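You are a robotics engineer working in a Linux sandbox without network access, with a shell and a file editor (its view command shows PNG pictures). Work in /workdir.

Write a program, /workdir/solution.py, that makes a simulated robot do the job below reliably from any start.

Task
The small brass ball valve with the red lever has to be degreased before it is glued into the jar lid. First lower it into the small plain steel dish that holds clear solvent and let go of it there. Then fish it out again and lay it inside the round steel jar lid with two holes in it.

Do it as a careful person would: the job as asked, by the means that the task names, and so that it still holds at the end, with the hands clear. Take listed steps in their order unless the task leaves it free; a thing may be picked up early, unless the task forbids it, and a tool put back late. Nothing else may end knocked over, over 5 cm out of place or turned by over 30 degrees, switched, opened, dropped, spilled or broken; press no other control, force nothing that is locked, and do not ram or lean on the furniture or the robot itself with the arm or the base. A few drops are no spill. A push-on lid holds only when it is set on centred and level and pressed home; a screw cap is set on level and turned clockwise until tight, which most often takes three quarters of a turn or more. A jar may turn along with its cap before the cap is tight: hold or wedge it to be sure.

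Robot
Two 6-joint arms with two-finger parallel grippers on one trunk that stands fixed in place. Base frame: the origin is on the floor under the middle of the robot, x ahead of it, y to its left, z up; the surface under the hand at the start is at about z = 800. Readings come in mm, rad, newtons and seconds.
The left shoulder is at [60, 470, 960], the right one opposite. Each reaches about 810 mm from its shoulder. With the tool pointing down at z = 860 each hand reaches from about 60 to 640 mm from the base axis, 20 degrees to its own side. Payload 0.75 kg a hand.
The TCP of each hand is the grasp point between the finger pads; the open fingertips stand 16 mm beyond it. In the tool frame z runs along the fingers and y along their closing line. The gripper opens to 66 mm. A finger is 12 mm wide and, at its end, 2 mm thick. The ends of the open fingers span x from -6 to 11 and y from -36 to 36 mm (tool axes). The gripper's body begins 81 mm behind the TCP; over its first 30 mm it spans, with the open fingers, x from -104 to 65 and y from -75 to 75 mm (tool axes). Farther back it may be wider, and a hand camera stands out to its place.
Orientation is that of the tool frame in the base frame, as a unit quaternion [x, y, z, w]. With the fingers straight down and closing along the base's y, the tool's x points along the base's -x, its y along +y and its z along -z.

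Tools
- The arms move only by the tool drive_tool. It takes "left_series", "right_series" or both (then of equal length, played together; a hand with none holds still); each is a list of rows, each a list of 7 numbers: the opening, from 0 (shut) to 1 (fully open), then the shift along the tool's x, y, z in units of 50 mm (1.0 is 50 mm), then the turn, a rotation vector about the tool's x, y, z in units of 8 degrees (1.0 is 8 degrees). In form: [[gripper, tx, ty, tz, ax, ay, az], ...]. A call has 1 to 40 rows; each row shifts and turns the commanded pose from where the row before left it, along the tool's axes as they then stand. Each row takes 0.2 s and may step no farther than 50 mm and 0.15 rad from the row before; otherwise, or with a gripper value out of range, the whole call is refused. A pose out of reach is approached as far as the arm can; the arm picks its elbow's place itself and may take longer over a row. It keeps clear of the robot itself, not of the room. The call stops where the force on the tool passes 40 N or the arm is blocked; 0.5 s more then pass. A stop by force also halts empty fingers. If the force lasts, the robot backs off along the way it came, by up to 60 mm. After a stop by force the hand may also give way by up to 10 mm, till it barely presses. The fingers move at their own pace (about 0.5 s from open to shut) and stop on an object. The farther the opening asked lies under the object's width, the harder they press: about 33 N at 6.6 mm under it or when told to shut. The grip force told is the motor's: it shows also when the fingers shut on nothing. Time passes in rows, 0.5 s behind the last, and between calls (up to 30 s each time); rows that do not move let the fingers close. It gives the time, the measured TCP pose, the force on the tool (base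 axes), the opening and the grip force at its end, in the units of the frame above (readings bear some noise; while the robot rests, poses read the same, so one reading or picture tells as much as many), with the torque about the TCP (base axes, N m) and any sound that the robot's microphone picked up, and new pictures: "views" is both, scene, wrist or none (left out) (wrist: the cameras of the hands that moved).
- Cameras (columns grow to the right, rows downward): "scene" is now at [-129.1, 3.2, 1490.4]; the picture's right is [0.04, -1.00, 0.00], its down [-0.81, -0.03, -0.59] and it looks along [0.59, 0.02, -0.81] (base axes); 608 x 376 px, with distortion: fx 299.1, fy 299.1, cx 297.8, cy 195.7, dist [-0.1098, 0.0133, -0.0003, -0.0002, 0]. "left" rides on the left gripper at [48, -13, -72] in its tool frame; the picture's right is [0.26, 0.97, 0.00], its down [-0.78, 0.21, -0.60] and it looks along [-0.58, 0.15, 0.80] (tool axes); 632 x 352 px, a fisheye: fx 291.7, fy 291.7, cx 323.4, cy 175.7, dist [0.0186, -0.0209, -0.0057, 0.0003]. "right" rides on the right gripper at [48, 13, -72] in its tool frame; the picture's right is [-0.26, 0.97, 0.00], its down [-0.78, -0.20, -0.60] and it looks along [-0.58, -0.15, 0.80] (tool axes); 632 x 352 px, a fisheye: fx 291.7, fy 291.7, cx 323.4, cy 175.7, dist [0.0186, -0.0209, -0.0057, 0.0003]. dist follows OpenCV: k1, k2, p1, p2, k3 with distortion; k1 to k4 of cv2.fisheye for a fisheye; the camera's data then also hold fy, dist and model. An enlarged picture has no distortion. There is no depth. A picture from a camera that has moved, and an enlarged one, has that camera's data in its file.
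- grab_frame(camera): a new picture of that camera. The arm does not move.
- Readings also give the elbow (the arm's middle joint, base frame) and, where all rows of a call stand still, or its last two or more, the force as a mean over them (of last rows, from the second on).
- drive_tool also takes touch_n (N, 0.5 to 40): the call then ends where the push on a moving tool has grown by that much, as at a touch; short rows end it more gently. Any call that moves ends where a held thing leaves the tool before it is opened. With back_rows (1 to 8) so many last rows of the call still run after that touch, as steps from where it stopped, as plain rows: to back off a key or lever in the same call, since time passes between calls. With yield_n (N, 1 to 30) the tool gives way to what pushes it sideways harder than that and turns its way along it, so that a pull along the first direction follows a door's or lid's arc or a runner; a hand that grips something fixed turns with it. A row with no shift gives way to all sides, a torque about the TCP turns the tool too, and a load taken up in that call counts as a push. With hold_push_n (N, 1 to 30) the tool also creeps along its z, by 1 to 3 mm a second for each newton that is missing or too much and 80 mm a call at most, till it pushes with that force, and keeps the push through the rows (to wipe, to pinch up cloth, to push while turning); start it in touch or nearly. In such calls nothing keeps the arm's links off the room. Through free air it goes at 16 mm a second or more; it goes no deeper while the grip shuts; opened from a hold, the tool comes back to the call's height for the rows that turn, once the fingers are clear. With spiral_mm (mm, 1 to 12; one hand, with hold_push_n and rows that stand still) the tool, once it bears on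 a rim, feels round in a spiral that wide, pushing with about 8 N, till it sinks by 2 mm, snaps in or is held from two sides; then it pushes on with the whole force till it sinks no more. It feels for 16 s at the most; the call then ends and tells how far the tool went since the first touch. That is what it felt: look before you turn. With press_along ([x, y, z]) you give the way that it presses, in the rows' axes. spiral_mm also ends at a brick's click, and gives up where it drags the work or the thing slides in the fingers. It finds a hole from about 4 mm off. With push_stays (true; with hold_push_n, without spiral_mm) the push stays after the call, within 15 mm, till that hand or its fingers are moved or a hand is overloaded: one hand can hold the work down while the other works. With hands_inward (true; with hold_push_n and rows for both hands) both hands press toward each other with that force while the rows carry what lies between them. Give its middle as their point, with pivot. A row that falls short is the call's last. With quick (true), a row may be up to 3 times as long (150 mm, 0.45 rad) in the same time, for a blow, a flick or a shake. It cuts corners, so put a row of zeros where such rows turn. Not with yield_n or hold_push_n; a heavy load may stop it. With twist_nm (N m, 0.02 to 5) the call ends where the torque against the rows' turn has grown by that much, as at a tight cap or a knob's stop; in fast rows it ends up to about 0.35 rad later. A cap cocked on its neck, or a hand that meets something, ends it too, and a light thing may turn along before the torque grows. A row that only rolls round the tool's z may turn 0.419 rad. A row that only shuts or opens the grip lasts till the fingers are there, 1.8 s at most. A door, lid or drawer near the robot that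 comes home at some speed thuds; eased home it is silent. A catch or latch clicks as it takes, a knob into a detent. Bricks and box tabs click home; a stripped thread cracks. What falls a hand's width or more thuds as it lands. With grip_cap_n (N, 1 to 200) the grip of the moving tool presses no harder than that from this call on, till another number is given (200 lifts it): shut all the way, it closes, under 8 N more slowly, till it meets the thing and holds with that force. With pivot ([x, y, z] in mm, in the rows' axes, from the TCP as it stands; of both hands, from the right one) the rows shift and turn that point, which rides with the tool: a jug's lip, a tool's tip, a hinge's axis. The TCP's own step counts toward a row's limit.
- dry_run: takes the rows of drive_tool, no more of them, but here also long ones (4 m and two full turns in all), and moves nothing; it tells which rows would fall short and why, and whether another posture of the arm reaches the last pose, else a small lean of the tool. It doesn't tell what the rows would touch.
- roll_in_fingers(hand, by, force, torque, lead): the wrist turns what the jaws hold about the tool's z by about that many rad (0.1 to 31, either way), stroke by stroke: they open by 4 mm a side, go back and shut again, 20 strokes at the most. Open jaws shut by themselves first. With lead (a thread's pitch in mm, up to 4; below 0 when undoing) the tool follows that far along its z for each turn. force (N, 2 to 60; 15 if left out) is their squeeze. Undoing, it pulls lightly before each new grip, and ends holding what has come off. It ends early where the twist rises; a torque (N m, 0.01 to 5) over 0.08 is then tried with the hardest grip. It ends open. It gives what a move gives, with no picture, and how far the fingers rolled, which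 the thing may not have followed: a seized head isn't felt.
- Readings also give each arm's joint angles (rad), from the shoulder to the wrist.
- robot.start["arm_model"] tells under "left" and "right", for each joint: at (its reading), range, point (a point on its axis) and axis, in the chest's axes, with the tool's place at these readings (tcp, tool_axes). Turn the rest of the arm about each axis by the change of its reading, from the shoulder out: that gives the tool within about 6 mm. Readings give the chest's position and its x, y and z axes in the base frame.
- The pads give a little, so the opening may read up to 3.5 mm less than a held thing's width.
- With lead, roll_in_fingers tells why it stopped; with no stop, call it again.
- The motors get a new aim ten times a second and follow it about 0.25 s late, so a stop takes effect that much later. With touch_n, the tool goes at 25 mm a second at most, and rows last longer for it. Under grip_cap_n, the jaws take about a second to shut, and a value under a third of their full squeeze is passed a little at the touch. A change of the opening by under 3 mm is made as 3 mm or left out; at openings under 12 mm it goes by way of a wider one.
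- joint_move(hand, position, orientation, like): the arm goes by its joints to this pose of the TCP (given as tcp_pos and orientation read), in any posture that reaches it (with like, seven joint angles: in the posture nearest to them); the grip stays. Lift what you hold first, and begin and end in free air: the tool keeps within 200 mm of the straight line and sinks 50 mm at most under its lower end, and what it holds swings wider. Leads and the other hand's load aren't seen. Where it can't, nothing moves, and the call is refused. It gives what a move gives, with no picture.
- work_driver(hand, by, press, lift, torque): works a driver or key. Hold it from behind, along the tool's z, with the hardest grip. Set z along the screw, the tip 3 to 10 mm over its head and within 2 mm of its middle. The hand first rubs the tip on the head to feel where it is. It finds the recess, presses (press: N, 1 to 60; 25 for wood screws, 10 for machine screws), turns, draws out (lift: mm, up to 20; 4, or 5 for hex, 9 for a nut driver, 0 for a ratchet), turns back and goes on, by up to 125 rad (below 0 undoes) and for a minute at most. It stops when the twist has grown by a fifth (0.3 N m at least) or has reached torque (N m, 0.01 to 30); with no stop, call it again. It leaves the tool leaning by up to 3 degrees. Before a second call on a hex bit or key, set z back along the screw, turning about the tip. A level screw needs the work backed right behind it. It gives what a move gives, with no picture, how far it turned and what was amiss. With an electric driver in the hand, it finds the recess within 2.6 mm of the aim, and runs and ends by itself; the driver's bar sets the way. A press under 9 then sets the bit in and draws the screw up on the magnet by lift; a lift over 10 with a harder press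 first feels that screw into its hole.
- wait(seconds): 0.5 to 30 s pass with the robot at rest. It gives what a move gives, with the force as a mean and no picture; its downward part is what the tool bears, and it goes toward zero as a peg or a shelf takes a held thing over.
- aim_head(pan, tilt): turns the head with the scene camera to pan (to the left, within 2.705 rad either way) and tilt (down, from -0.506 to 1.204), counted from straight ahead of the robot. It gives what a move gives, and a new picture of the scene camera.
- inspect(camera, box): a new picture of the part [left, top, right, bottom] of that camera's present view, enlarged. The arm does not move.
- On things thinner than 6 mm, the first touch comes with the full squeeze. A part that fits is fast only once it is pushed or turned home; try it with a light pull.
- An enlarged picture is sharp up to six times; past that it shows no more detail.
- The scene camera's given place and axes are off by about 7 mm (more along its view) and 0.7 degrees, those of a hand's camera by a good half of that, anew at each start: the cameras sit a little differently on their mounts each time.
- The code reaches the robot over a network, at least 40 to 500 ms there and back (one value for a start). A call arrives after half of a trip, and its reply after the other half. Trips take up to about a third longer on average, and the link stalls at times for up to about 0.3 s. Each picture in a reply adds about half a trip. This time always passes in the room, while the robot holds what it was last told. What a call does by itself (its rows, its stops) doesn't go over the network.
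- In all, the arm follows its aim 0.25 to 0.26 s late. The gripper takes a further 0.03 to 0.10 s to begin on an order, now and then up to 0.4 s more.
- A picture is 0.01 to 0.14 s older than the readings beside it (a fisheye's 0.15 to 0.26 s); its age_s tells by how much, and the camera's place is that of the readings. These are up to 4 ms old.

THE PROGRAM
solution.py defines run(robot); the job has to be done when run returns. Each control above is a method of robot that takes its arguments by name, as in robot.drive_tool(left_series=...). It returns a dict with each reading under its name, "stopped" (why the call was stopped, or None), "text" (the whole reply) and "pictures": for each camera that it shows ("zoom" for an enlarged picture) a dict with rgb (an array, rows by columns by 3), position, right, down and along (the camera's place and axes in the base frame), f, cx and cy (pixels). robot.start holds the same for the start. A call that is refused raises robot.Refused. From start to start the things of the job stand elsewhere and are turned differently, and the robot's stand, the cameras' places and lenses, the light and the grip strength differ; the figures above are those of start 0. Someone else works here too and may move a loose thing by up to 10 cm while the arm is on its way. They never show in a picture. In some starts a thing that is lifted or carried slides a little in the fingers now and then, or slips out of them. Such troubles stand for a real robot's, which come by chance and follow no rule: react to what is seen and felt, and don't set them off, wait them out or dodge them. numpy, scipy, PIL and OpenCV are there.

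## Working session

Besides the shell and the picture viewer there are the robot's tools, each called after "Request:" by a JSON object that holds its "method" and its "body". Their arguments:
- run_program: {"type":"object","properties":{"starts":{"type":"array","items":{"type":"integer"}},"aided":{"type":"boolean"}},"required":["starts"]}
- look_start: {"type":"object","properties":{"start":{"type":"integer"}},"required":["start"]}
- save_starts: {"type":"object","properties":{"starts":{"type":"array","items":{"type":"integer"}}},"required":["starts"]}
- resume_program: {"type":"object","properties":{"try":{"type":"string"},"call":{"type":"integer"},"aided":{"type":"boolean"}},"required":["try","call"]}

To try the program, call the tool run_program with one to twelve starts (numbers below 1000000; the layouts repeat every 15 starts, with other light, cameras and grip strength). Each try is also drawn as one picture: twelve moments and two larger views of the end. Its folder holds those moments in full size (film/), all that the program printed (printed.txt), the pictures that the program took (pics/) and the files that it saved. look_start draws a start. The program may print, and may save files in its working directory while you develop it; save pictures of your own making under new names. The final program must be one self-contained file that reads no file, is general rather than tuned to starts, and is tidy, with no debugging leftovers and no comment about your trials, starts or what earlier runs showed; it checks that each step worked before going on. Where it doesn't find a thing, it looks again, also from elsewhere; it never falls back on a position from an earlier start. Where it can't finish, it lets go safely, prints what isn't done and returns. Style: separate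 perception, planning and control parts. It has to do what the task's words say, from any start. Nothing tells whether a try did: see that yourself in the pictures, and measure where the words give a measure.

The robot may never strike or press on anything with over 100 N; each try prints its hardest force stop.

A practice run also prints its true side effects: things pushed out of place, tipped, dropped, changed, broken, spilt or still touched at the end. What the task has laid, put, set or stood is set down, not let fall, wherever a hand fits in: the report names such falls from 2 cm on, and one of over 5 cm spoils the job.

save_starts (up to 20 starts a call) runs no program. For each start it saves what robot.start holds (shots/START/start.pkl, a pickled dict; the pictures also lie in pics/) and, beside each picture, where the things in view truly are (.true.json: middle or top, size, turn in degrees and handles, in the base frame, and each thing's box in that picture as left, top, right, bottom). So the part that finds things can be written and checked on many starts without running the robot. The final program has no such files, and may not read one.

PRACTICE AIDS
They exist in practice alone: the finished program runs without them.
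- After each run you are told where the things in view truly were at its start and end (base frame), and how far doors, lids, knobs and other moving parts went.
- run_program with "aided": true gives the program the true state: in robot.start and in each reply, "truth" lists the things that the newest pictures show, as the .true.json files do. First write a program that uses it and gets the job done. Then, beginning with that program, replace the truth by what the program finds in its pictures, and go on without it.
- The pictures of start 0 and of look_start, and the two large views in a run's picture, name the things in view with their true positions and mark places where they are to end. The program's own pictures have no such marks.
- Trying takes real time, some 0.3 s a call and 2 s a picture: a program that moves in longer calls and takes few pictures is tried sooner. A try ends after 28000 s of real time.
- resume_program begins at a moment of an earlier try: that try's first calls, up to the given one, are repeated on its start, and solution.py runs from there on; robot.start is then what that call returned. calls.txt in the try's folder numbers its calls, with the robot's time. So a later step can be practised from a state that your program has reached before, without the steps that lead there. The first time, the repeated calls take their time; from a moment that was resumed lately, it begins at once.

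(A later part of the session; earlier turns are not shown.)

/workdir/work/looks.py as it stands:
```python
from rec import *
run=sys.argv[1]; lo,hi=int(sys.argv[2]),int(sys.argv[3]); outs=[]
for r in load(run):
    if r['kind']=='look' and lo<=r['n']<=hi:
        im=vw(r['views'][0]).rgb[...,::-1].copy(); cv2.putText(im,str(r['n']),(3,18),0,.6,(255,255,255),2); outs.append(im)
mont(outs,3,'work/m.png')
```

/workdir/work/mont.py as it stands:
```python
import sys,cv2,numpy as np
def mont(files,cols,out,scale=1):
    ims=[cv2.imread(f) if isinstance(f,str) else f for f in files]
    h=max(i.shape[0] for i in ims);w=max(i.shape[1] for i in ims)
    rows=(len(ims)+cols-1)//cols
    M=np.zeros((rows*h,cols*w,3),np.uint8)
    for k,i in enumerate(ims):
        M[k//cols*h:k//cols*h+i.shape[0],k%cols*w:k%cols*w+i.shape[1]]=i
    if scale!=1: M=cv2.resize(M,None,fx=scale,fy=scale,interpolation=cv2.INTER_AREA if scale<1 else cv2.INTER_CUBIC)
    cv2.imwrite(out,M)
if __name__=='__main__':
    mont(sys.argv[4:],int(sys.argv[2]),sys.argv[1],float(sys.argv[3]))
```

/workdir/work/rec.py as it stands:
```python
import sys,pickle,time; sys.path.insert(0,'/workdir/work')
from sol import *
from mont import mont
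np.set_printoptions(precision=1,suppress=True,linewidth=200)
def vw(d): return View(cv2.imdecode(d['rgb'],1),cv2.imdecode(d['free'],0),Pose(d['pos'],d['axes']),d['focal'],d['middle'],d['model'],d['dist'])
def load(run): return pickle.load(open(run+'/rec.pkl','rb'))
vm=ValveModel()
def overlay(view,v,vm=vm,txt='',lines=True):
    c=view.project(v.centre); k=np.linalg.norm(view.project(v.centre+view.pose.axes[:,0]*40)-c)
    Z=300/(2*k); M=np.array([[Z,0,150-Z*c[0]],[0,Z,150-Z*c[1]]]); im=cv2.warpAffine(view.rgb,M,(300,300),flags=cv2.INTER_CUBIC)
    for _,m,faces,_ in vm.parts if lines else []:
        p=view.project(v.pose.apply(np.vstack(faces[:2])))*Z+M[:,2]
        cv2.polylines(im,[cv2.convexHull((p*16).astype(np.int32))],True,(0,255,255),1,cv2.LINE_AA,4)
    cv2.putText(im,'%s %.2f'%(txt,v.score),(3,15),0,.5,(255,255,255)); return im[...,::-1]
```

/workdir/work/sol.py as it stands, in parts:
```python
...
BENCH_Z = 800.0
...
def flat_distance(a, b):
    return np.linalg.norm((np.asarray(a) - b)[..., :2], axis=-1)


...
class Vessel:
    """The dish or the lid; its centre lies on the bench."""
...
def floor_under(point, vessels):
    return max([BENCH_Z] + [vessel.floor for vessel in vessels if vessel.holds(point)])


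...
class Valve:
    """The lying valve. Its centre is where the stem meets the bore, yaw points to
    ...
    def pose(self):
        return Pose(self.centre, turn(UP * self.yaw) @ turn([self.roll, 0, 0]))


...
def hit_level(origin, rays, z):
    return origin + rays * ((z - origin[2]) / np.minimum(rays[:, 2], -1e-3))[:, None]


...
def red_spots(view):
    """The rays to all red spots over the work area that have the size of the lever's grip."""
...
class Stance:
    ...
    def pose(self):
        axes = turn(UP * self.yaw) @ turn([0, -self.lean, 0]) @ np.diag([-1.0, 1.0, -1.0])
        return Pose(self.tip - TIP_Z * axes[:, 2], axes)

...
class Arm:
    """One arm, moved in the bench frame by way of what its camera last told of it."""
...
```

```bash
cd /workdir && for s in 1; do echo "#### $s"; awk '/!! drop/{n++} n>=2' runs/017_start$s/dev.txt | grep -v "correct" | head -70 | cut -c1-160; done; echo; echo "#### 10";  awk '/!! drop/{n++} n>=2' runs/017_start10/dev.txt | grep -v "correct" | head -70 | cut -c1-160
```

```text
#### 1
!! drop at row 10 of 14
  #81 t=180 l 19 tip [ 285.3 -123.1  878.9] yaw -49 lean 33 gap 0.0 lag [-2.4 -1.  -2.8] F [-5. 18.  1.] grip 25.9  heard: thud
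  #82 t=182 l 6 tip [ 292.7 -134.6  853.8] yaw -49 lean 33 gap 0.0 lag [ 0.2 -1.3 -1.8] F [-7. 19.  1.] grip 25.9 
  #83 t=184 l 5 tip [ 293.3 -135.3  853.9] yaw -50 lean 33 gap 46.0 lag [-0.5 -0.6 -1.9] F [-3. 11.  1.] grip 0.1 
    refind 1 125 [ 313.7 -160.6] -> [ 314.4 -161.2] [56. 90.]
    find_valve 1 None
== search_valve
  #85 t=188 l 4 tip [ 296.2 -133.3  854.1] yaw -50 lean 32 gap 46.0 lag [-1.  -2.2 13.1] F [ 2. -6. -2.] grip 0.2 
  #86 t=190 l 4 tip [ 295.7 -133.5  858.1] yaw -50 lean 32 gap 46.0 lag [-0.  -3.6 25.1] F [-1. -0. -8.] grip 0.0 
  #87 t=192 l 5 tip [ 284.8 -119.8  895.6] yaw -50 lean 33 gap 46.0 lag [-2.8  0.2 19.7] F [  8. -20.  -3.] grip 0.0 
  #88 t=197 l 25 tip [ 298.2  518.7 1084.3] yaw 0 lean 0 gap 46.0 lag [1.9 1.  0.7] F [-8. -3. -9.] grip 0.0 
    refind 12 125 [368.4  98.8] -> [366.5  99.1] [100. 100.]
    refind 12 125 [ 314.4 -161.2] -> [ 313.7 -161.2] [100.  94.]
    find_valve 12 [318.6 -69.4 808.5] yaw 4 roll -48 score 0.50
== pick
    plan_grasp [322.  -72.7 804.9] yaw 0 lean 31 gap 43.7 w 23.7
  #101 t=214 l 36 tip [282.1 -72.6 878.7] yaw 0 lean 31 gap 43.0 lag [-2.8 -0.2 -2.7] F [-4. 23. -1.] grip 0.0 
  #102 t=216 l 7 tip [296.6 -74.3 855.3] yaw -0 lean 31 gap 43.0 lag [-0.5  1.4 -7.3] F [ 1. -4.  6.] grip 0.0 
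    refind 1 125 [ 313.7 -161.2] -> [ 311.7 -160.7] [ 28. 100.]
    find_valve 1 [318.1 -69.9 808.5] yaw 0 roll -54 score 0.56
    plan_grasp [320.9 -72.7 804.3] yaw -4 lean 23 gap 42.4 w 22.4
  #103 t=221 l 7 tip [314.4 -71.7 824. ] yaw -4 lean 23 gap 43.0 lag [-0.5 -0.4 -2.9] F [-6. 17.  2.] grip 0.1 
    refind 1 125 [ 311.7 -160.7] -> None None
    find_valve 1 [318.5 -69.4 808.5] yaw 2 roll -51 score 0.54
    plan_grasp [321.6 -72.4 804.8] yaw -2 lean 29 gap 43.0 w 23.0
  #104 t=229 l 7 tip [324.2 -74.5 810.2] yaw -2 lean 29 gap 43.0 lag [-3.6  1.7 -7.3] F [ 2. -4.  5.] grip 0.1 
  #105 t=230 l 2 tip [323.8 -74.4 806.4] yaw -2 lean 29 gap 43.0 lag [-3.2  1.6 -7. ] F [ 2. -3.  5.] grip 0.0 
  #106 t=231 l 2 tip [323.7 -73.4 803.7] yaw -2 lean 29 gap 43.0 lag [-3.1  0.6 -6. ] F [-3.  9.  6.] grip 0.2 
    refind 1 125 [ 311.7 -160.7] -> None None
    find_valve 1 [317.9 -69.4 808.5] yaw 2 roll -51 score 0.51
  #108 t=254 l 7 tip [323.6 -75.2 804.2] yaw -2 lean 29 gap 20.6 lag [-2.7  2.5 -6.3] F [-4.  8.  4.] grip 33.4 
  #109 t=255 l 4 tip [323.6 -74.8 804.2] yaw -3 lean 29 gap 20.6 lag [-1.6 -1.2  8.6] F [  7. -23.  -2.] grip 32.8 
  #110 t=257 l 4 tip [323.1 -73.5 804.2] yaw -2 lean 29 gap 20.6 lag [-0.3 -5.4 23.6] F [  8. -24.  -8.] grip 32.9 
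  #111 t=258 l 4 tip [323.6 -76.  817.4] yaw -3 lean 30 gap 20.6 lag [ 0.  -5.7 25.5] F [  8. -24.  -8.] grip 32.8 
  #112 t=260 l 5 tip [307.7 -76.8 849. ] yaw -3 lean 30 gap 20.4 lag [-2.2 -1.8 24.5] F [  8. -26.  -8.] grip 33.4 
== set_down lid
    plan_release [ 308.4 -161.5  806.5] yaw -62 lean 31 gap 39.0
  #113 t=263 l 15 tip [ 288.2 -119.5  855.3] yaw -62 lean 29 gap 20.6 lag [ 0.7 -4.5 20.4] F [-4.  6. -7.] grip 32.6 
  #114 t=265 l 6 tip [ 295.8 -136.   850.5] yaw -62 lean 30 gap 20.6 lag [-0.1 -1.1  1.4] F [-10.  21.  -1.] grip 32.9 
    refind 1 125 [ 311.7 -160.7] -> None None
== search_vessel lid
    refind 4 125 [ 311.7 -160.7] -> None None
  #119 t=269 l 8 tip [ 295.1 -115.9  863.9] yaw -68 lean 22 gap 20.4 lag [-0.  -3.  30.8] F [ -0.  -2. -10.] grip 33.0 
    refind 1 125 [ 311.7 -160.7] -> None None
  #120 t=273 l 14 tip [ 223.6 -132.5  893. ] yaw -17 lean 45 gap 20.6 lag [-2.9 -0.9  2. ] F [-0. 21. -1.] grip 33.2 
  #121 t=274 l 3 tip [ 223.4 -132.6  893. ] yaw -17 lean 45 gap 20.6 lag [-2.7 -0.8  2. ] F [ 1. 18. -1.] grip 32.6 
    refind 1 125 [ 311.7 -160.7] -> None None
  #122 t=280 l 24 tip [368.  -62.2 894.7] yaw -120 lean 49 gap 20.6 lag [ 0.1 -0.2  0.2] F [-19.  17.  -2.] grip 32.9 
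  #123 t=281 l 3 tip [368.2 -62.3 894.8] yaw -120 lean 49 gap 20.6 lag [-0.1 -0.1  0.1] F [-16.  16.  -2.] grip 32.5 
    refind 1 125 [ 311.7 -160.7] -> None None
  #124 t=288 l 29 tip [ 297.9  519.8 1082.8] yaw -0 lean 0 gap 20.4 lag [ 2.1 -0.1  2.2] F [ -8.  -2. -11.] grip 33.0 
    refind 12 125 [ 311.7 -160.7] -> None None
== withdraw
  #137 t=298 l 35 tip [300.1 517.9 823.8] yaw 0 lean 1 gap 18.3 lag [-1.1  1.7 -2.8] F [-1.  1.  8.] grip 33.5 
  #138 t=299 l 6 tip [299.6 517.9 804.9] yaw -0 lean 1 gap 18.0 lag [-1.7  3.4 -1.8] F [ 1. -1.  8.] grip 33.0 
  #139 t=302 l 5 tip [299.5 518.2 804.9] yaw -0 lean 1 gap 43.0 lag [-1.6  3.1 -1.8] F [4. 1. 1.] grip 0.0 

#### 10
!! drop at row 13 of 15
  #78 t=188 l 20 tip [285.6  76.  876.5] yaw -13 lean 15 gap 33.1 lag [-0.8 -4.3 -0.5] F [-4. 11. -0.] grip 0.0 
  #79 t=190 l 6 tip [290.1  71.7 852.9] yaw -14 lean 15 gap 0.0 lag [ 0.9 -1.4 -0.9] F [-4.  6.  4.] grip 21.9 
  #80 t=192 l 5 tip [289.7  72.2 852.7] yaw -13 lean 15 gap 46.0 lag [ 1.3 -1.8 -0.7] F [-0. -1.  1.] grip 0.1 
    refind 1 125 [305.5  65.4] -> [306.3  65.7] [52. 95.]
    find_valve 1 [278.   48.2 810. ] yaw -17 roll 12 score 0.69
== pick
    plan_grasp [279.9  47.1 805.4] yaw -107 lean 19 gap 59.7 w 39.7
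  #82 t=200 l 22 tip [285.1  74.2 870.5] yaw -107 lean 18 gap 60.0 lag [ 1.9 -3.6  5.5] F [-6.  8. -3.] grip 0.0 
  #83 t=202 l 6 tip [285.8  65.2 848.1] yaw -107 lean 18 gap 60.0 lag [-1.6 -4.  -0.1] F [-4.  7.  4.] grip 0.1 
    refind 1 125 [306.3  65.7] -> [306.7  65.5] [54. 95.]
    find_valve 1 [277.5  49.  810. ] yaw -17 roll 6 score 0.60
    plan_grasp [279.4  48.  805.2] yaw -111 lean 17 gap 59.7 w 39.7
  #84 t=206 l 6 tip [281.3  57.7 820.2] yaw -110 lean 16 gap 60.0 lag [-0.2 -5.   0.8] F [-6. 12.  4.] grip 0.1 
    LOCATE FAILED
    LOCATE FAILED
    refind 1 125 [306.7  65.5] -> [306.6  66.2] [45. 94.]
    find_valve 1 [277.5  48.9 810. ] yaw -17 roll 12 score 0.54
    plan_grasp [279.4  47.9 805.2] yaw -111 lean 17 gap 59.7 w 39.7
  #85 t=211 l 6 tip [280.9  49.3 806.9] yaw -111 lean 16 gap 60.0 lag [-1.6 -5.9  0.1] F [-5. 12.  4.] grip 0.0 
  #86 t=212 l 2 tip [280.8  48.9 805.7] yaw -111 lean 16 gap 60.0 lag [-1.5 -5.5 -0.3] F [-6.  9.  4.] grip 0.1 
    LOCATE FAILED
    LOCATE FAILED
    refind 1 125 [306.6  66.2] -> [306.4  66. ] [36. 88.]
    find_valve 1 [277.9  48.5 810. ] yaw -19 roll 12 score 0.52
  #88 t=216 l 7 tip [281.6  47.9 805.6] yaw -111 lean 16 gap 38.1 lag [-2.2 -4.5 -0.2] F [-6.  9.  1.] grip 29.3 
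  #89 t=218 l 4 tip [281.5  47.5 805.7] yaw -111 lean 16 gap 38.1 lag [-0.4 -7.  11.8] F [ 1. -2. -2.] grip 29.1 
  #90 t=219 l 4 tip [281.3  45.8 808.8] yaw -111 lean 17 gap 38.1 lag [ 1.5 -7.8 20.8] F [ 0. -0. -9.] grip 29.6 
  #91 t=221 l 4 tip [283.4  42.2 821.5] yaw -111 lean 17 gap 38.1 lag [ 1.  -6.8 20.5] F [ 3. -4. -8.] grip 29.3 
  #92 t=222 l 4 tip [284.7  48.  849.8] yaw -111 lean 18 gap 38.1 lag [ 1.6 -3.8 18.7] F [ 3. -7. -9.] grip 28.9 
== set_down lid
    plan_release [305.7  72.4 806.2] yaw -111 lean 17 gap 55.7
  #93 t=224 l 5 tip [313.3  94.4 859.9] yaw -111 lean 16 gap 38.1 lag [-0.  -1.7 16. ] F [  7. -11.  -6.] grip 29.1 
  #94 t=226 l 6 tip [314.8  87.9 854.3] yaw -111 lean 17 gap 38.1 lag [-3.9 -2.4 -2.3] F [ 2. -1.  6.] grip 29.2 
    refind 1 125 [306.4  66. ] -> [306.7  65.3] [48. 91.]
    plan_release [305.9  71.7 806.2] yaw -111 lean 17 gap 55.7
  #95 t=228 l 7 tip [310.2  79.3 821.7] yaw -111 lean 16 gap 38.1 lag [-2.5 -3.2 -0.8] F [-2.  3.  5.] grip 28.9 
    refind 1 125 [306.7  65.3] -> [305.7  64.6] [48. 91.]
    plan_release [305.   70.9 806.2] yaw -111 lean 17 gap 55.7
  #96 t=231 l 6 tip [305.6  72.3 806.7] yaw -111 lean 16 gap 38.1 lag [-2.8 -4.1 -0.4] F [-1.  5.  6.] grip 29.2 
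  #97 t=234 l 5 tip [304.6  72.6 807.1] yaw -112 lean 16 gap 56.1 lag [-1.9 -4.4 -0.8] F [-1. -1.  0.] grip 0.1 
  #98 t=235 l 4 tip [304.5  71.6 807. ] yaw -111 lean 16 gap 56.1 lag [ 0.2 -6.1 11.1] F [-2.  2. -2.] grip 0.0 
  #99 t=237 l 4 tip [305.6  69.9 811.7] yaw -111 lean 17 gap 56.1 lag [ 0.8 -6.9 18.3] F [ 4. -5. -7.] grip 0.1 
  #100 t=238 l 5 tip [307.   77.6 849.5] yaw -112 lean 17 gap 56.1 lag [ 2.3 -3.5 16.9] F [ 3. -6. -7.] grip 0.1 
    refind 1 125 [305.7  64.6] -> [307.   65.6] [53. 92.]
    find_valve 1 [303.4  71.1 810. ] yaw -21 roll 18 score 0.61
== search_valve
  #102 t=242 l 3 tip [309.4  75.7 858.2] yaw -111 lean 18 gap 56.1 lag [ 1.5 -4.  18.5] F [ 3. -6. -8.] grip 0.2 
  #103 t=244 l 5 tip [310.4  85.9 890. ] yaw -111 lean 18 gap 56.1 lag [ 2.4 -3.5 18.5] F [ 1. -3. -8.] grip 0.1 
  #104 t=250 l 26 tip [ 298.2  519.1 1084.7] yaw -0 lean 0 gap 56.1 lag [1.9 0.8 0.3] F [-9. -2. -9.] grip 0.0 
    refind 12 125 [426.7 265.4] -> [425.6 265.7] [100. 100.]
    refind 12 125 [307.   65.6] -> [305.6  65.3] [100.  94.]
    find_valve 12 [301.9  70.3 810. ] yaw -17 roll 12 score 0.60
== withdraw
```

```bash
cd /workdir && awk '/!! drop/{n++} n>=2' runs/017_start8/dev.txt | grep -v "correct" | cut -c1-160 | head -70; cd work; python3 looks.py ../runs/017_start1 100 125 2>&1 | tail -1; ls; cd ..; python3 work/looks.py runs/017_start1 100 125
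```

```text
!! drop at row 14 of 20
  #67 t=160 l 25 tip [292.1 -84.9 877.2] yaw -36 lean 19 gap 0.0 lag [-4.5 -1.5 -1.2] F [-7. 25. -2.] grip 23.6 
  #68 t=162 l 6 tip [295.5 -89.6 851.4] yaw -36 lean 19 gap 0.0 lag [-1.4 -1.6  0.5] F [-9. 23.  1.] grip 23.8 
  #69 t=164 l 5 tip [295.8 -90.8 851.9] yaw -37 lean 19 gap 46.0 lag [-1.7 -0.5  0.1] F [-10.  26.  -1.] grip 0.1 
    refind 1 125 [ 310.3 -102.8] -> [ 311.2 -103.1] [50. 93.]
    find_valve 1 [310.2 -46.9 810. ] yaw 4 roll 9 score 0.62
== pick
    plan_grasp [312.9 -51.7 805.1] yaw 4 lean 15 gap 47.1 w 27.1
  #71 t=170 l 11 tip [295.7 -53.  875.2] yaw 4 lean 15 gap 46.0 lag [-1.6 -0.   0.8] F [-10.  29.  -2.] grip 0.0 
  #72 t=172 l 6 tip [302.5 -54.2 853.5] yaw 4 lean 16 gap 46.0 lag [-0.9  1.6 -5.5] F [ 2. -8.  6.] grip 0.0 
    refind 1 125 [ 311.2 -103.1] -> [ 310.6 -102.8] [45. 91.]
    find_valve 1 [310.4 -46.7 810. ] yaw 4 roll 9 score 0.65
    plan_grasp [313.1 -51.6 805.1] yaw 0 lean 15 gap 38.1 w 27.1
  #73 t=177 l 6 tip [310.2 -54.2 825.8] yaw 1 lean 15 gap 38.0 lag [-1.3  2.5 -4.7] F [ 2. -5.  6.] grip 0.0 
    refind 1 125 [ 310.6 -102.8] -> [ 307.3 -102.2] [31. 86.]
    find_valve 1 [310.5 -46.6 810. ] yaw 6 roll 12 score 0.60
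    plan_grasp [313.  -51.4 804.7] yaw 10 lean 11 gap 47.1 w 27.1
  #74 t=182 l 6 tip [312.4 -54.6 814. ] yaw 9 lean 12 gap 37.6 lag [ -0.6   5.3 -12.9] F [-10.  22.   7.] grip 0.2 
  #75 t=183 l 2 tip [312.5 -54.8 813. ] yaw 9 lean 12 gap 37.2 lag [ -0.7   5.5 -15.4] F [-9. 19. 10.] grip 0.0 
  #76 t=184 l 4 tip [312.9 -53.9 809.2] yaw 10 lean 12 gap 37.6 lag [0.1 1.4 2.9] F [ 0. -1.  2.] grip 0.0 
  #77 t=186 l 4 tip [313.  -53.9 808.8] yaw 10 lean 12 gap 37.6 lag [ 1.2 -1.5 17.9] F [ 11. -31.  -3.] grip 0.0 
  #78 t=187 l 4 tip [313.6 -54.4 815.8] yaw 10 lean 12 gap 38.0 lag [ 1.6 -3.6 25.5] F [ 2. -8. -8.] grip 0.1 
  #79 t=189 l 4 tip [315.9 -57.2 830.8] yaw 10 lean 12 gap 38.0 lag [ 0.3 -3.5 25.3] F [ 2. -7. -7.] grip 0.1 
  #80 t=190 l 3 tip [312.9 -56.4 850.3] yaw 10 lean 12 gap 38.0 lag [-0.9 -2.8 23. ] F [  8. -16.  -6.] grip 0.0 
== search_valve
  #81 t=192 l 4 tip [313.3 -59.3 865.6] yaw 10 lean 13 gap 38.0 lag [-0.5 -1.8 22.5] F [  8. -23.  -4.] grip 0.0 
  #82 t=193 l 4 tip [306.9 -55.9 886.5] yaw 10 lean 13 gap 38.0 lag [-0.4 -2.4 26. ] F [ 1. -4. -7.] grip 0.0 
  #83 t=194 l 2 tip [306.3 -55.1 889.9] yaw 10 lean 13 gap 38.0 lag [-0.8 -2.8 26.1] F [ -1.   3. -10.] grip 0.2 
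  #84 t=200 l 23 tip [ 296.8  519.2 1081.8] yaw -0 lean 0 gap 38.0 lag [3.3 0.7 3.1] F [ -9.  -4. -10.] grip 0.0 
    refind 12 125 [430.3 234.5] -> [428.6 234.7] [100. 100.]
    refind 12 125 [ 307.3 -102.2] -> [309.4 -98.9] [100.  88.]
    find_valve 12 [309.7 -45.  810. ] yaw 7 roll 9 score 0.68
    plan_grasp [313.  -49.5 805.6] yaw 15 lean 21 gap 47.1 w 27.1
  #97 t=215 l 36 tip [287.7 -54.9 875.6] yaw 15 lean 21 gap 47.2 lag [-0.8 -1.5  0.4] F [-7. 26. -2.] grip 0.1 
  #98 t=217 l 6 tip [297.1 -57.  852.7] yaw 15 lean 21 gap 47.2 lag [ 0.3  3.2 -4.7] F [ 0. -2.  5.] grip 0.1 
    refind 1 125 [309.4 -98.9] -> [309.9 -98.8] [45. 91.]
    find_valve 1 [310.1 -45.1 810. ] yaw 9 roll 9 score 0.62
    plan_grasp [313.4 -49.6 805.4] yaw 13 lean 19 gap 47.1 w 27.1
  #99 t=226 l 6 tip [310.  -53.6 827. ] yaw 13 lean 20 gap 47.2 lag [-1.7  2.8 -5.9] F [ 2. -6.  5.] grip 0.0 
    refind 1 125 [309.9 -98.8] -> [309.8 -98.6] [ 32. 100.]
    find_valve 1 [310.1 -44.9 810. ] yaw 9 roll 11 score 0.56
    plan_grasp [313.4 -49.4 805.4] yaw 13 lean 19 gap 47.1 w 27.1
  #100 t=234 l 7 tip [312.3 -56.  816.2] yaw 12 lean 20 gap 46.4 lag [ -0.6   8.9 -15.6] F [  5. -22.  14.] grip 0.0 
  #101 t=235 l 2 tip [313.2 -56.7 815.5] yaw 12 lean 20 gap 46.4 lag [ -1.4   9.6 -18.3] F [  6. -26.  16.] grip 0.0 
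  #102 t=237 l 4 tip [313.3 -51.1 805.3] yaw 13 lean 19 gap 46.4 lag [-0.7  1.   6.1] F [  4. -13.   2.] grip 0.0 
  #103 t=238 l 4 tip [313.3 -49.9 804.5] yaw 13 lean 20 gap 46.8 lag [ 0.4 -3.2 21.4] F [  6. -19.  -6.] grip 0.1 
  #104 t=240 l 4 tip [314.1 -51.9 815.8] yaw 12 lean 20 gap 47.2 lag [ 0.6 -4.  24.6] F [-1.  2. -9.] grip 0.0 
  #105 t=241 l 4 tip [315.6 -56.1 832.8] yaw 13 lean 20 gap 47.2 lag [-0.1 -2.6 22.3] F [  8. -26.  -5.] grip 0.0 
  #106 t=243 l 3 tip [310.2 -56.2 847.8] yaw 13 lean 20 gap 47.2 lag [-0.7 -1.7 22.6] F [  8. -24.  -4.] grip 0.1 
== search_valve
  #107 t=244 l 4 tip [309.7 -56.4 858.5] yaw 13 lean 20 gap 47.2 lag [ 0.4 -3.2 26.4] F [  3. -10.  -6.] grip 0.1 
  #108 t=246 l 5 tip [297.6 -54.5 888.9] yaw 13 lean 20 gap 47.2 lag [-0.2 -2.8 27.5] F [-0.  2. -9.] grip 0.1 
  #109 t=251 l 23 tip [ 295.3  521.1 1083.3] yaw 0 lean 1 gap 47.2 lag [ 4.8 -1.2  1.6] F [ -9.  -3. -11.] grip 0.1 
    refind 12 125 [428.6 234.7] -> [428.6 234.6] [100. 100.]
    refind 12 125 [309.8 -98.6] -> [304.7 -87.1] [100.  88.]
    find_valve 12 [307.9 -38.2 810. ] yaw 13 roll 9 score 0.70
    plan_grasp [311.8 -42.1 806.1] yaw 25 lean 27 gap 38.1 w 27.1
  #122 t=267 l 36 tip [281.7 -55.8 875.1] yaw 25 lean 27 gap 38.0 lag [-2.1 -1.4  1. ] F [-7. 34. -1.] grip 0.1 
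  #123 t=269 l 6 tip [291.6 -54.5 851. ] yaw 25 lean 27 gap 38.0 lag [ 1.   3.2 -2.9] F [ 1. -8.  6.] grip 0.1 
    refind 1 125 [304.7 -87.1] -> [305.  -87.2] [46. 84.]
    find_valve 1 [308.4 -38.4 810. ] yaw 15 roll 6 score 0.53
    plan_grasp [312.5 -42.2 806.1] yaw 23 lean 27 gap 38.0 w 27.0
  #124 t=276 l 6 tip [305.9 -45.  815.6] yaw 23 lean 27 gap 38.0 lag [-0.4  0.1  5.4] F [  6. -17.   1.] grip 0.1 
    refind 1 125 [305.  -87.2] -> [304.7 -86.7] [ 28. 100.]
    find_valve 1 [979.8 183.9 808.5] yaw -4 roll -126 score 0.49
== withdraw
  #125 t=284 l 4 tip [306.7 -43.7 816.1] yaw 24 lean 28 gap 38.0 lag [-0.4 -3.  18.5] F [ 1. -4. -4.] grip 0.0 
  #126 t=285 l 4 tip [307.5 -46.  824.7] yaw 23 lean 28 gap 38.0 lag [-0.5 -3.4 24.2] F [  7. -27.  -5.] grip 0.0 
  #127 t=288 l 9 tip [276.  -55.1 888.7] yaw 23 lean 28 gap 38.0 lag [-2.6 -1.9 25.6] F [-1.  5. -9.] grip 0.0 
  #128 t=293 l 23 tip [ 296.5  517.7 1085.5] yaw 0 lean 0 gap 38.0 lag [ 3.6  2.2 -0.6] F [-10.  -4. -10.] grip 0.0 
ed.py
explore_lib.py
geo.py
looks.py
m.png
m1.png
m2.png
mont.py
perc.py
prof.py
rec.py
reg.py
sol.py
sol_old.py
summ.py
t1.py
t2.py
t3.py
t4.py
t5.py
t6.py
t7.py
t8.py
t9.py
vm.py
vviews.pkl
x_drop.py
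x_stale.py
```

View /workdir/work/m.png

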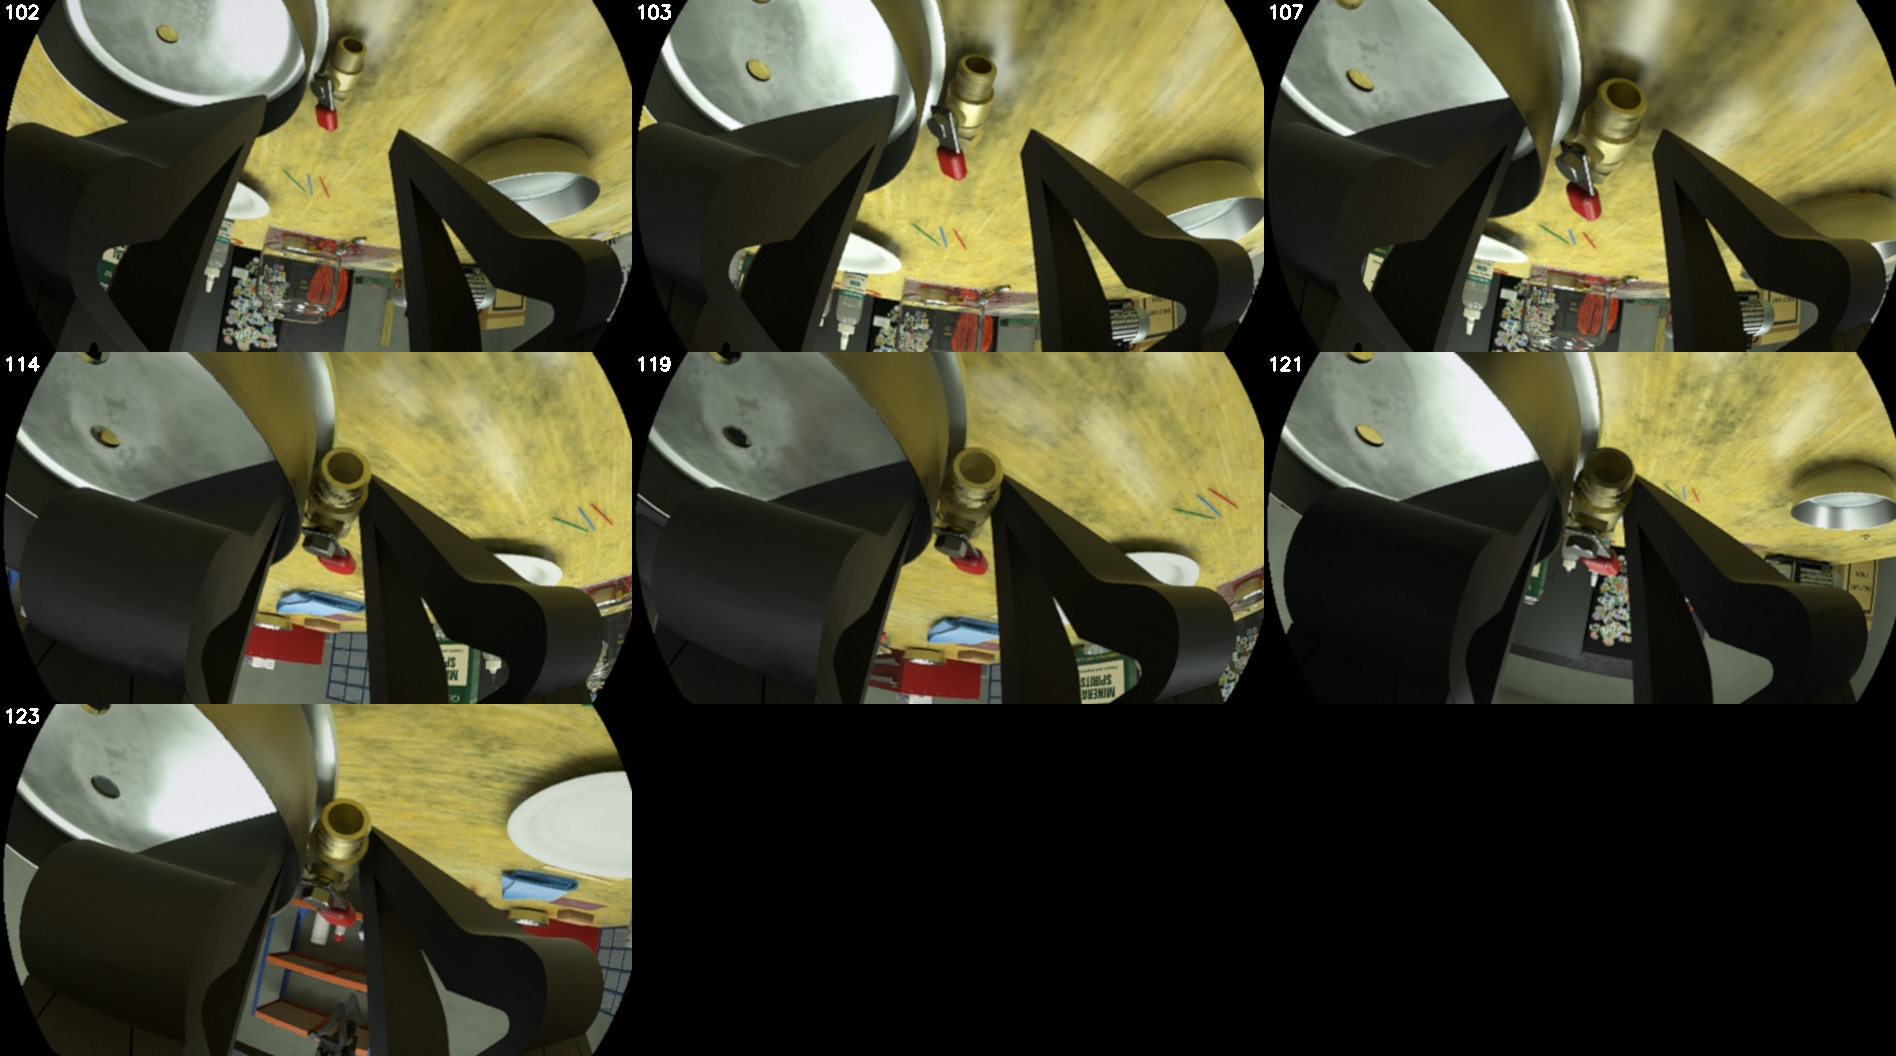

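View /workdir/runs/017_start1/film.png

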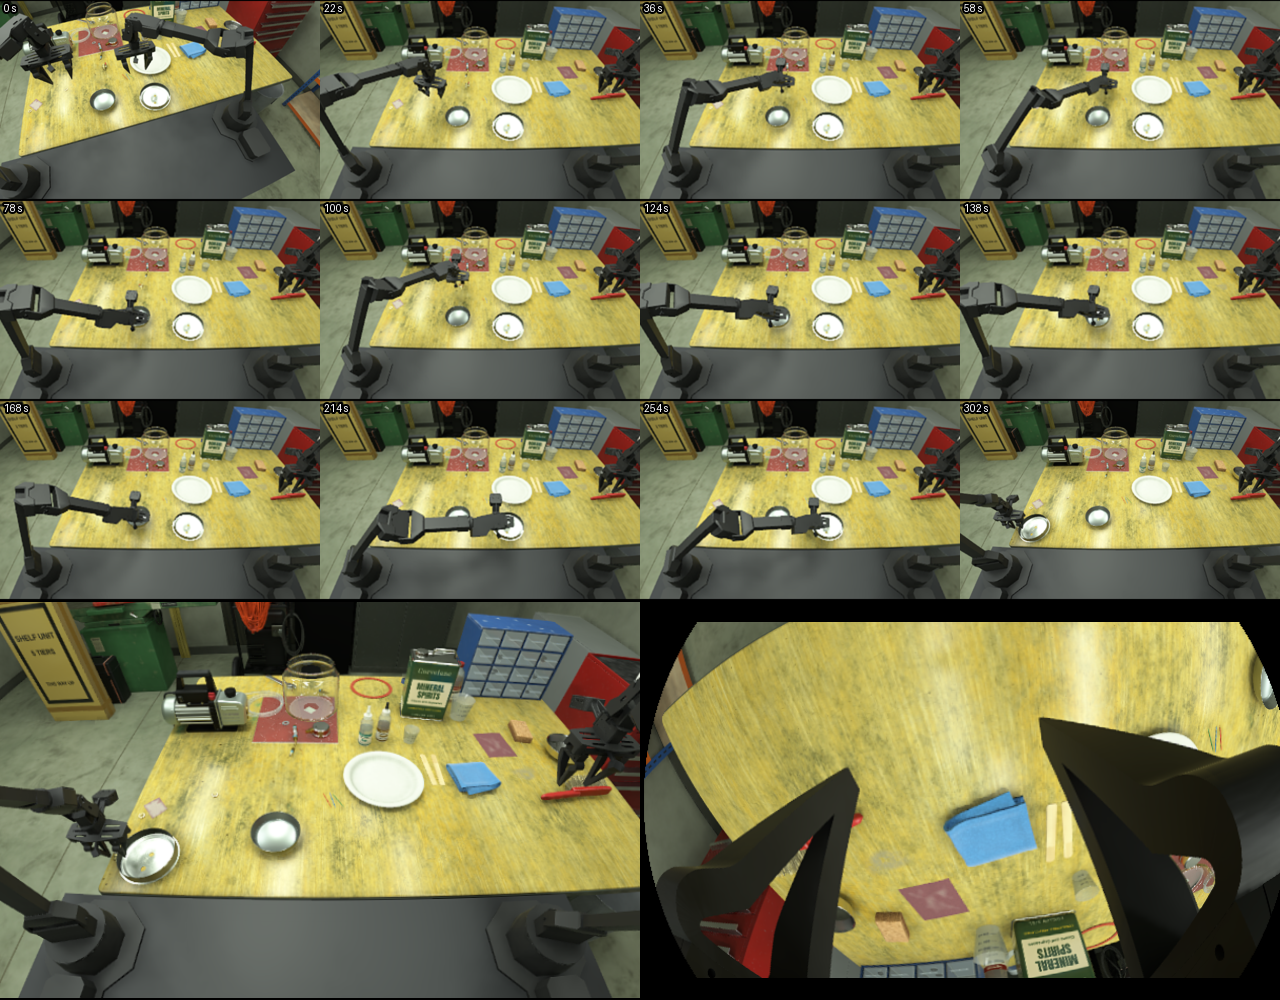

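```bash
cd /workdir && for s in 2 3 4 7 9 10 14; do echo "## $s $(grep vessels runs/017_start$s/dev.txt | tail -1 | sed 's/array//g')"; awk '/!! drop/{p=1; print} p&&/find_valve/&&!/None/{print; p=0}' runs/017_start$s/dev.txt | paste - - ; done; python3 - <<'E'
import sys,pickle; sys.path.insert(0,'work')
from sol import *
class R: start=pickle.load(open('shots/0/start.pkl','rb'))
a=Arm(R,'left'); print(a.span,a.hand_length,a.shoulder); print(R.start['arm_model']['left']['range'])
E
```

```text
## 2     vessels {'dish': (([399.6, 220.3]), 66.1), 'lid': (([309.3, -46. ]), 76.2)}
!! drop at row 2 of 15	    find_valve 12 [621.5 205.6 808.5] yaw -8 roll -153 score 0.67
!! drop at row 2 of 17	    find_valve 12 [403.3 211.3 811.5] yaw 3 roll -150 score 0.70
## 3     vessels {'dish': (([398.4, 203.8]), 66.0), 'lid': (([298.4, -66.8]), 76.3)}
!! drop at row 2 of 16	    find_valve 12 [589.7 119.9 808.5] yaw -8 roll 6 score 0.63
!! drop at row 2 of 18	    find_valve 12 [381.6 205.5 811.5] yaw -8 roll 6 score 0.66
## 4     vessels {'dish': (([404.8, 218.8]), 65.9), 'lid': (([ 347.4, -135.4]), 76.1)}
!! drop at row 6 of 17	    find_valve 12 [560.7 144.7 808.5] yaw -12 roll 0 score 0.66
!! drop at row 12 of 20	    find_valve 1 [397.3   1.  808.5] yaw 2 roll 6 score 0.62
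## 7     vessels {'dish': (([326.7, 147.3]), 66.5), 'lid': (([ 329.9, -186.7]), 76.8)}
!! drop at row 6 of 21	    find_valve 1 [572.2  91.7 808.5] yaw -13 roll 0 score 0.58
!! drop at row 10 of 17	    find_valve 12 [260.2 -69.8 808.5] yaw -100 roll 6 score 0.63
## 9     vessels {'dish': (([325.5, 248.4]), 64.8), 'lid': (([329.6, -30.9]), 74.9)}
!! drop at row 10 of 21	    find_valve 12 [450.1 135.6 808.5] yaw -28 roll -156 score 0.62
!! drop at row 6 of 17	    find_valve 1 [312.1 123.1 808.5] yaw -43 roll 6 score 0.50
## 10     vessels {'dish': (([425.6, 265.8]), 65.8), 'lid': (([305.5,  65.4]), 75.9)}
!! drop at row 3 of 15	    find_valve 12 [618.8 222.7 808.5] yaw -11 roll -153 score 0.69
!! drop at row 13 of 15	    find_valve 1 [278.   48.2 810. ] yaw -17 roll 12 score 0.69
## 14     vessels {'dish': (([388.1, 341.2]), 65.9), 'lid': (([286.7, -97.7]), 76.2)}
!! drop at row 4 of 18	    find_valve 1 [724.9 300.2 808.5] yaw 87 roll 6 score 0.49
!! drop at row 1 of 26	    find_valve 12 [385.  339.4 811.5] yaw -17 roll 9 score 0.66
605.8721245552541 199.8098596165865 [ 60.  469.9 960.1]
[[-3.05433, 3.05433], [-1.81514, 1.22173], [0.0, 0.0], [0.03491, 3.10669], [-3.05433, 3.05433], [-1.8326, 2.19911], [-3.05433, 3.05433]]
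```

```bash
cd /workdir && cat > work/t10.py <<'E'
import sys; sys.path.insert(0,'work')
from rec import *
from multiprocessing import Pool
def f(run):
    out=[]
    for r in load(run):
        if r['kind']!='valve' or len(r['views'])!=1: continue
        view=vw(r['views'][0]); ves=[Vessel(*v) for v in r['vessels']]
        for ray in red_spots(view):
            place=hit_level(view.pose.pos,ray[None],BENCH_Z+17)[0]
            fit=vm.fit(view,ray,floor_under(place,ves))
            true=r['res'] is not None and flat_distance(fit.centre,r['res'][0])<12 and r['res'][0][0]<700
            out.append((run,r['n'],true,np.linalg.norm(place-view.pose.pos),fit.score,*fit.centre[:2]))
    return out
if __name__=='__main__':
    with Pool(2) as p: R=sum(p.map(f,sys.argv[1:]),[])
    pickle.dump(R,open('work/fp.pkl','wb'))
    for t in (True,False):
        for lo,hi in ((0,110),(110,150),(150,200),(200,250),(250,300),(300,400),(400,2000)):
            s=np.array([r[4] for r in R if r[2]==t and lo<=r[3]<hi])
            if len(s): print(t,lo,hi,len(s),np.round(100*np.percentile(s,[0,5,50,95,100])))
E
time timeout 570 python3 work/t10.py runs/017_* runs/016_start{0,1,2,3}
```

```text
True 0 110 34 [43. 47. 59. 63. 68.]
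True 110 150 124 [49. 54. 64. 71. 74.]
True 150 200 28 [50. 54. 63. 68. 71.]
True 200 250 1 [57. 57. 57. 57. 57.]
True 400 2000 1 [58. 58. 58. 58. 58.]
False 0 110 2 [39. 39. 43. 46. 47.]
False 110 150 5 [36. 37. 39. 47. 47.]
False 150 200 11 [23. 23. 29. 44. 45.]
False 200 250 26 [27. 28. 32. 38. 41.]
False 250 300 38 [26. 27. 32. 41. 44.]
False 300 400 37 [24. 25. 36. 46. 48.]
False 400 2000 169 [27. 30. 39. 49. 56.]
real	5m11.680s
user	9m45.976s
sys	0m2.210s
```

```bash
cd /workdir && python3 - <<'E'
import pickle,numpy as np
R=pickle.load(open('work/fp.pkl','rb'))
for r in R:
    if (not r[2] and r[3]<300 and r[4]>0.38) or (r[2] and (r[4]<0.5 or r[3]>200)): print(r[0][5:],r[1],r[2],np.round(r[3]),round(r[4],2),np.round(r[5:]))
E
```

```text
017_start0 24 True 112.0 0.49 [667. 122.]
017_start0 24 False 165.0 0.45 [714.  90.]
017_start1 25 False 190.0 0.4 [691.   9.]
017_start1 84 False 141.0 0.44 [319. -70.]
017_start14 24 False 278.0 0.39 [903. 136.]
017_start3 24 False 248.0 0.41 [795.  46.]
017_start3 26 False 223.0 0.38 [822.  39.]
017_start5 21 False 253.0 0.39 [786. 107.]
017_start5 40 False 72.0 0.47 [466. 161.]
017_start6 37 True 99.0 0.49 [407. 121.]
017_start6 40 True 78.0 0.44 [408. 122.]
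017_start6 58 True 100.0 0.5 [408. 138.]
017_start6 61 True 77.0 0.43 [411. 139.]
017_start6 90 True 99.0 0.49 [363.  62.]
017_start6 92 False 80.0 0.39 [364.  62.]
017_start7 34 True 406.0 0.58 [572.  92.]
017_start7 36 False 148.0 0.39 [527.   7.]
017_start7 37 False 121.0 0.39 [530.  12.]
017_start8 124 False 125.0 0.47 [308. -38.]
017_start9 25 False 296.0 0.4 [946.  52.]
017_start9 84 True 160.0 0.5 [312. 123.]
016_start0 21 False 288.0 0.39 [785. 171.]
016_start0 42 False 177.0 0.44 [722.  90.]
016_start0 42 False 188.0 0.4 [708. 160.]
016_start1 42 False 192.0 0.42 [691.   9.]
016_start2 26 False 289.0 0.42 [897. 135.]
016_start3 27 False 267.0 0.44 [718. 198.]
016_start3 51 True 210.0 0.57 [399. 208.]
```

```bash
cd /workdir && cat > work/t11.py <<'E'
import sys; sys.path.insert(0,'work')
from rec import *
R=pickle.load(open('work/fp.pkl','rb'))
want=[r for r in R if r[3]<300 and ((not r[2] and r[4]>0.385) or (r[2] and r[4]<0.5))]
ims=[]
for w in want:
    r=[x for x in load(w[0]) if x['kind']=='valve' and x['n']==w[1] and len(x['views'])==1][0]
    view=vw(r['views'][0]); im=overlay(view,Valve(np.array([w[5],w[6],809]),0,0,w[4]),txt=w[0][5:]+' %d'%w[1],lines=False); ims.append(np.ascontiguousarray(im))
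mont(ims,6,'work/m.png')
E
python3 work/t11.py
```

```text
(no output)
```

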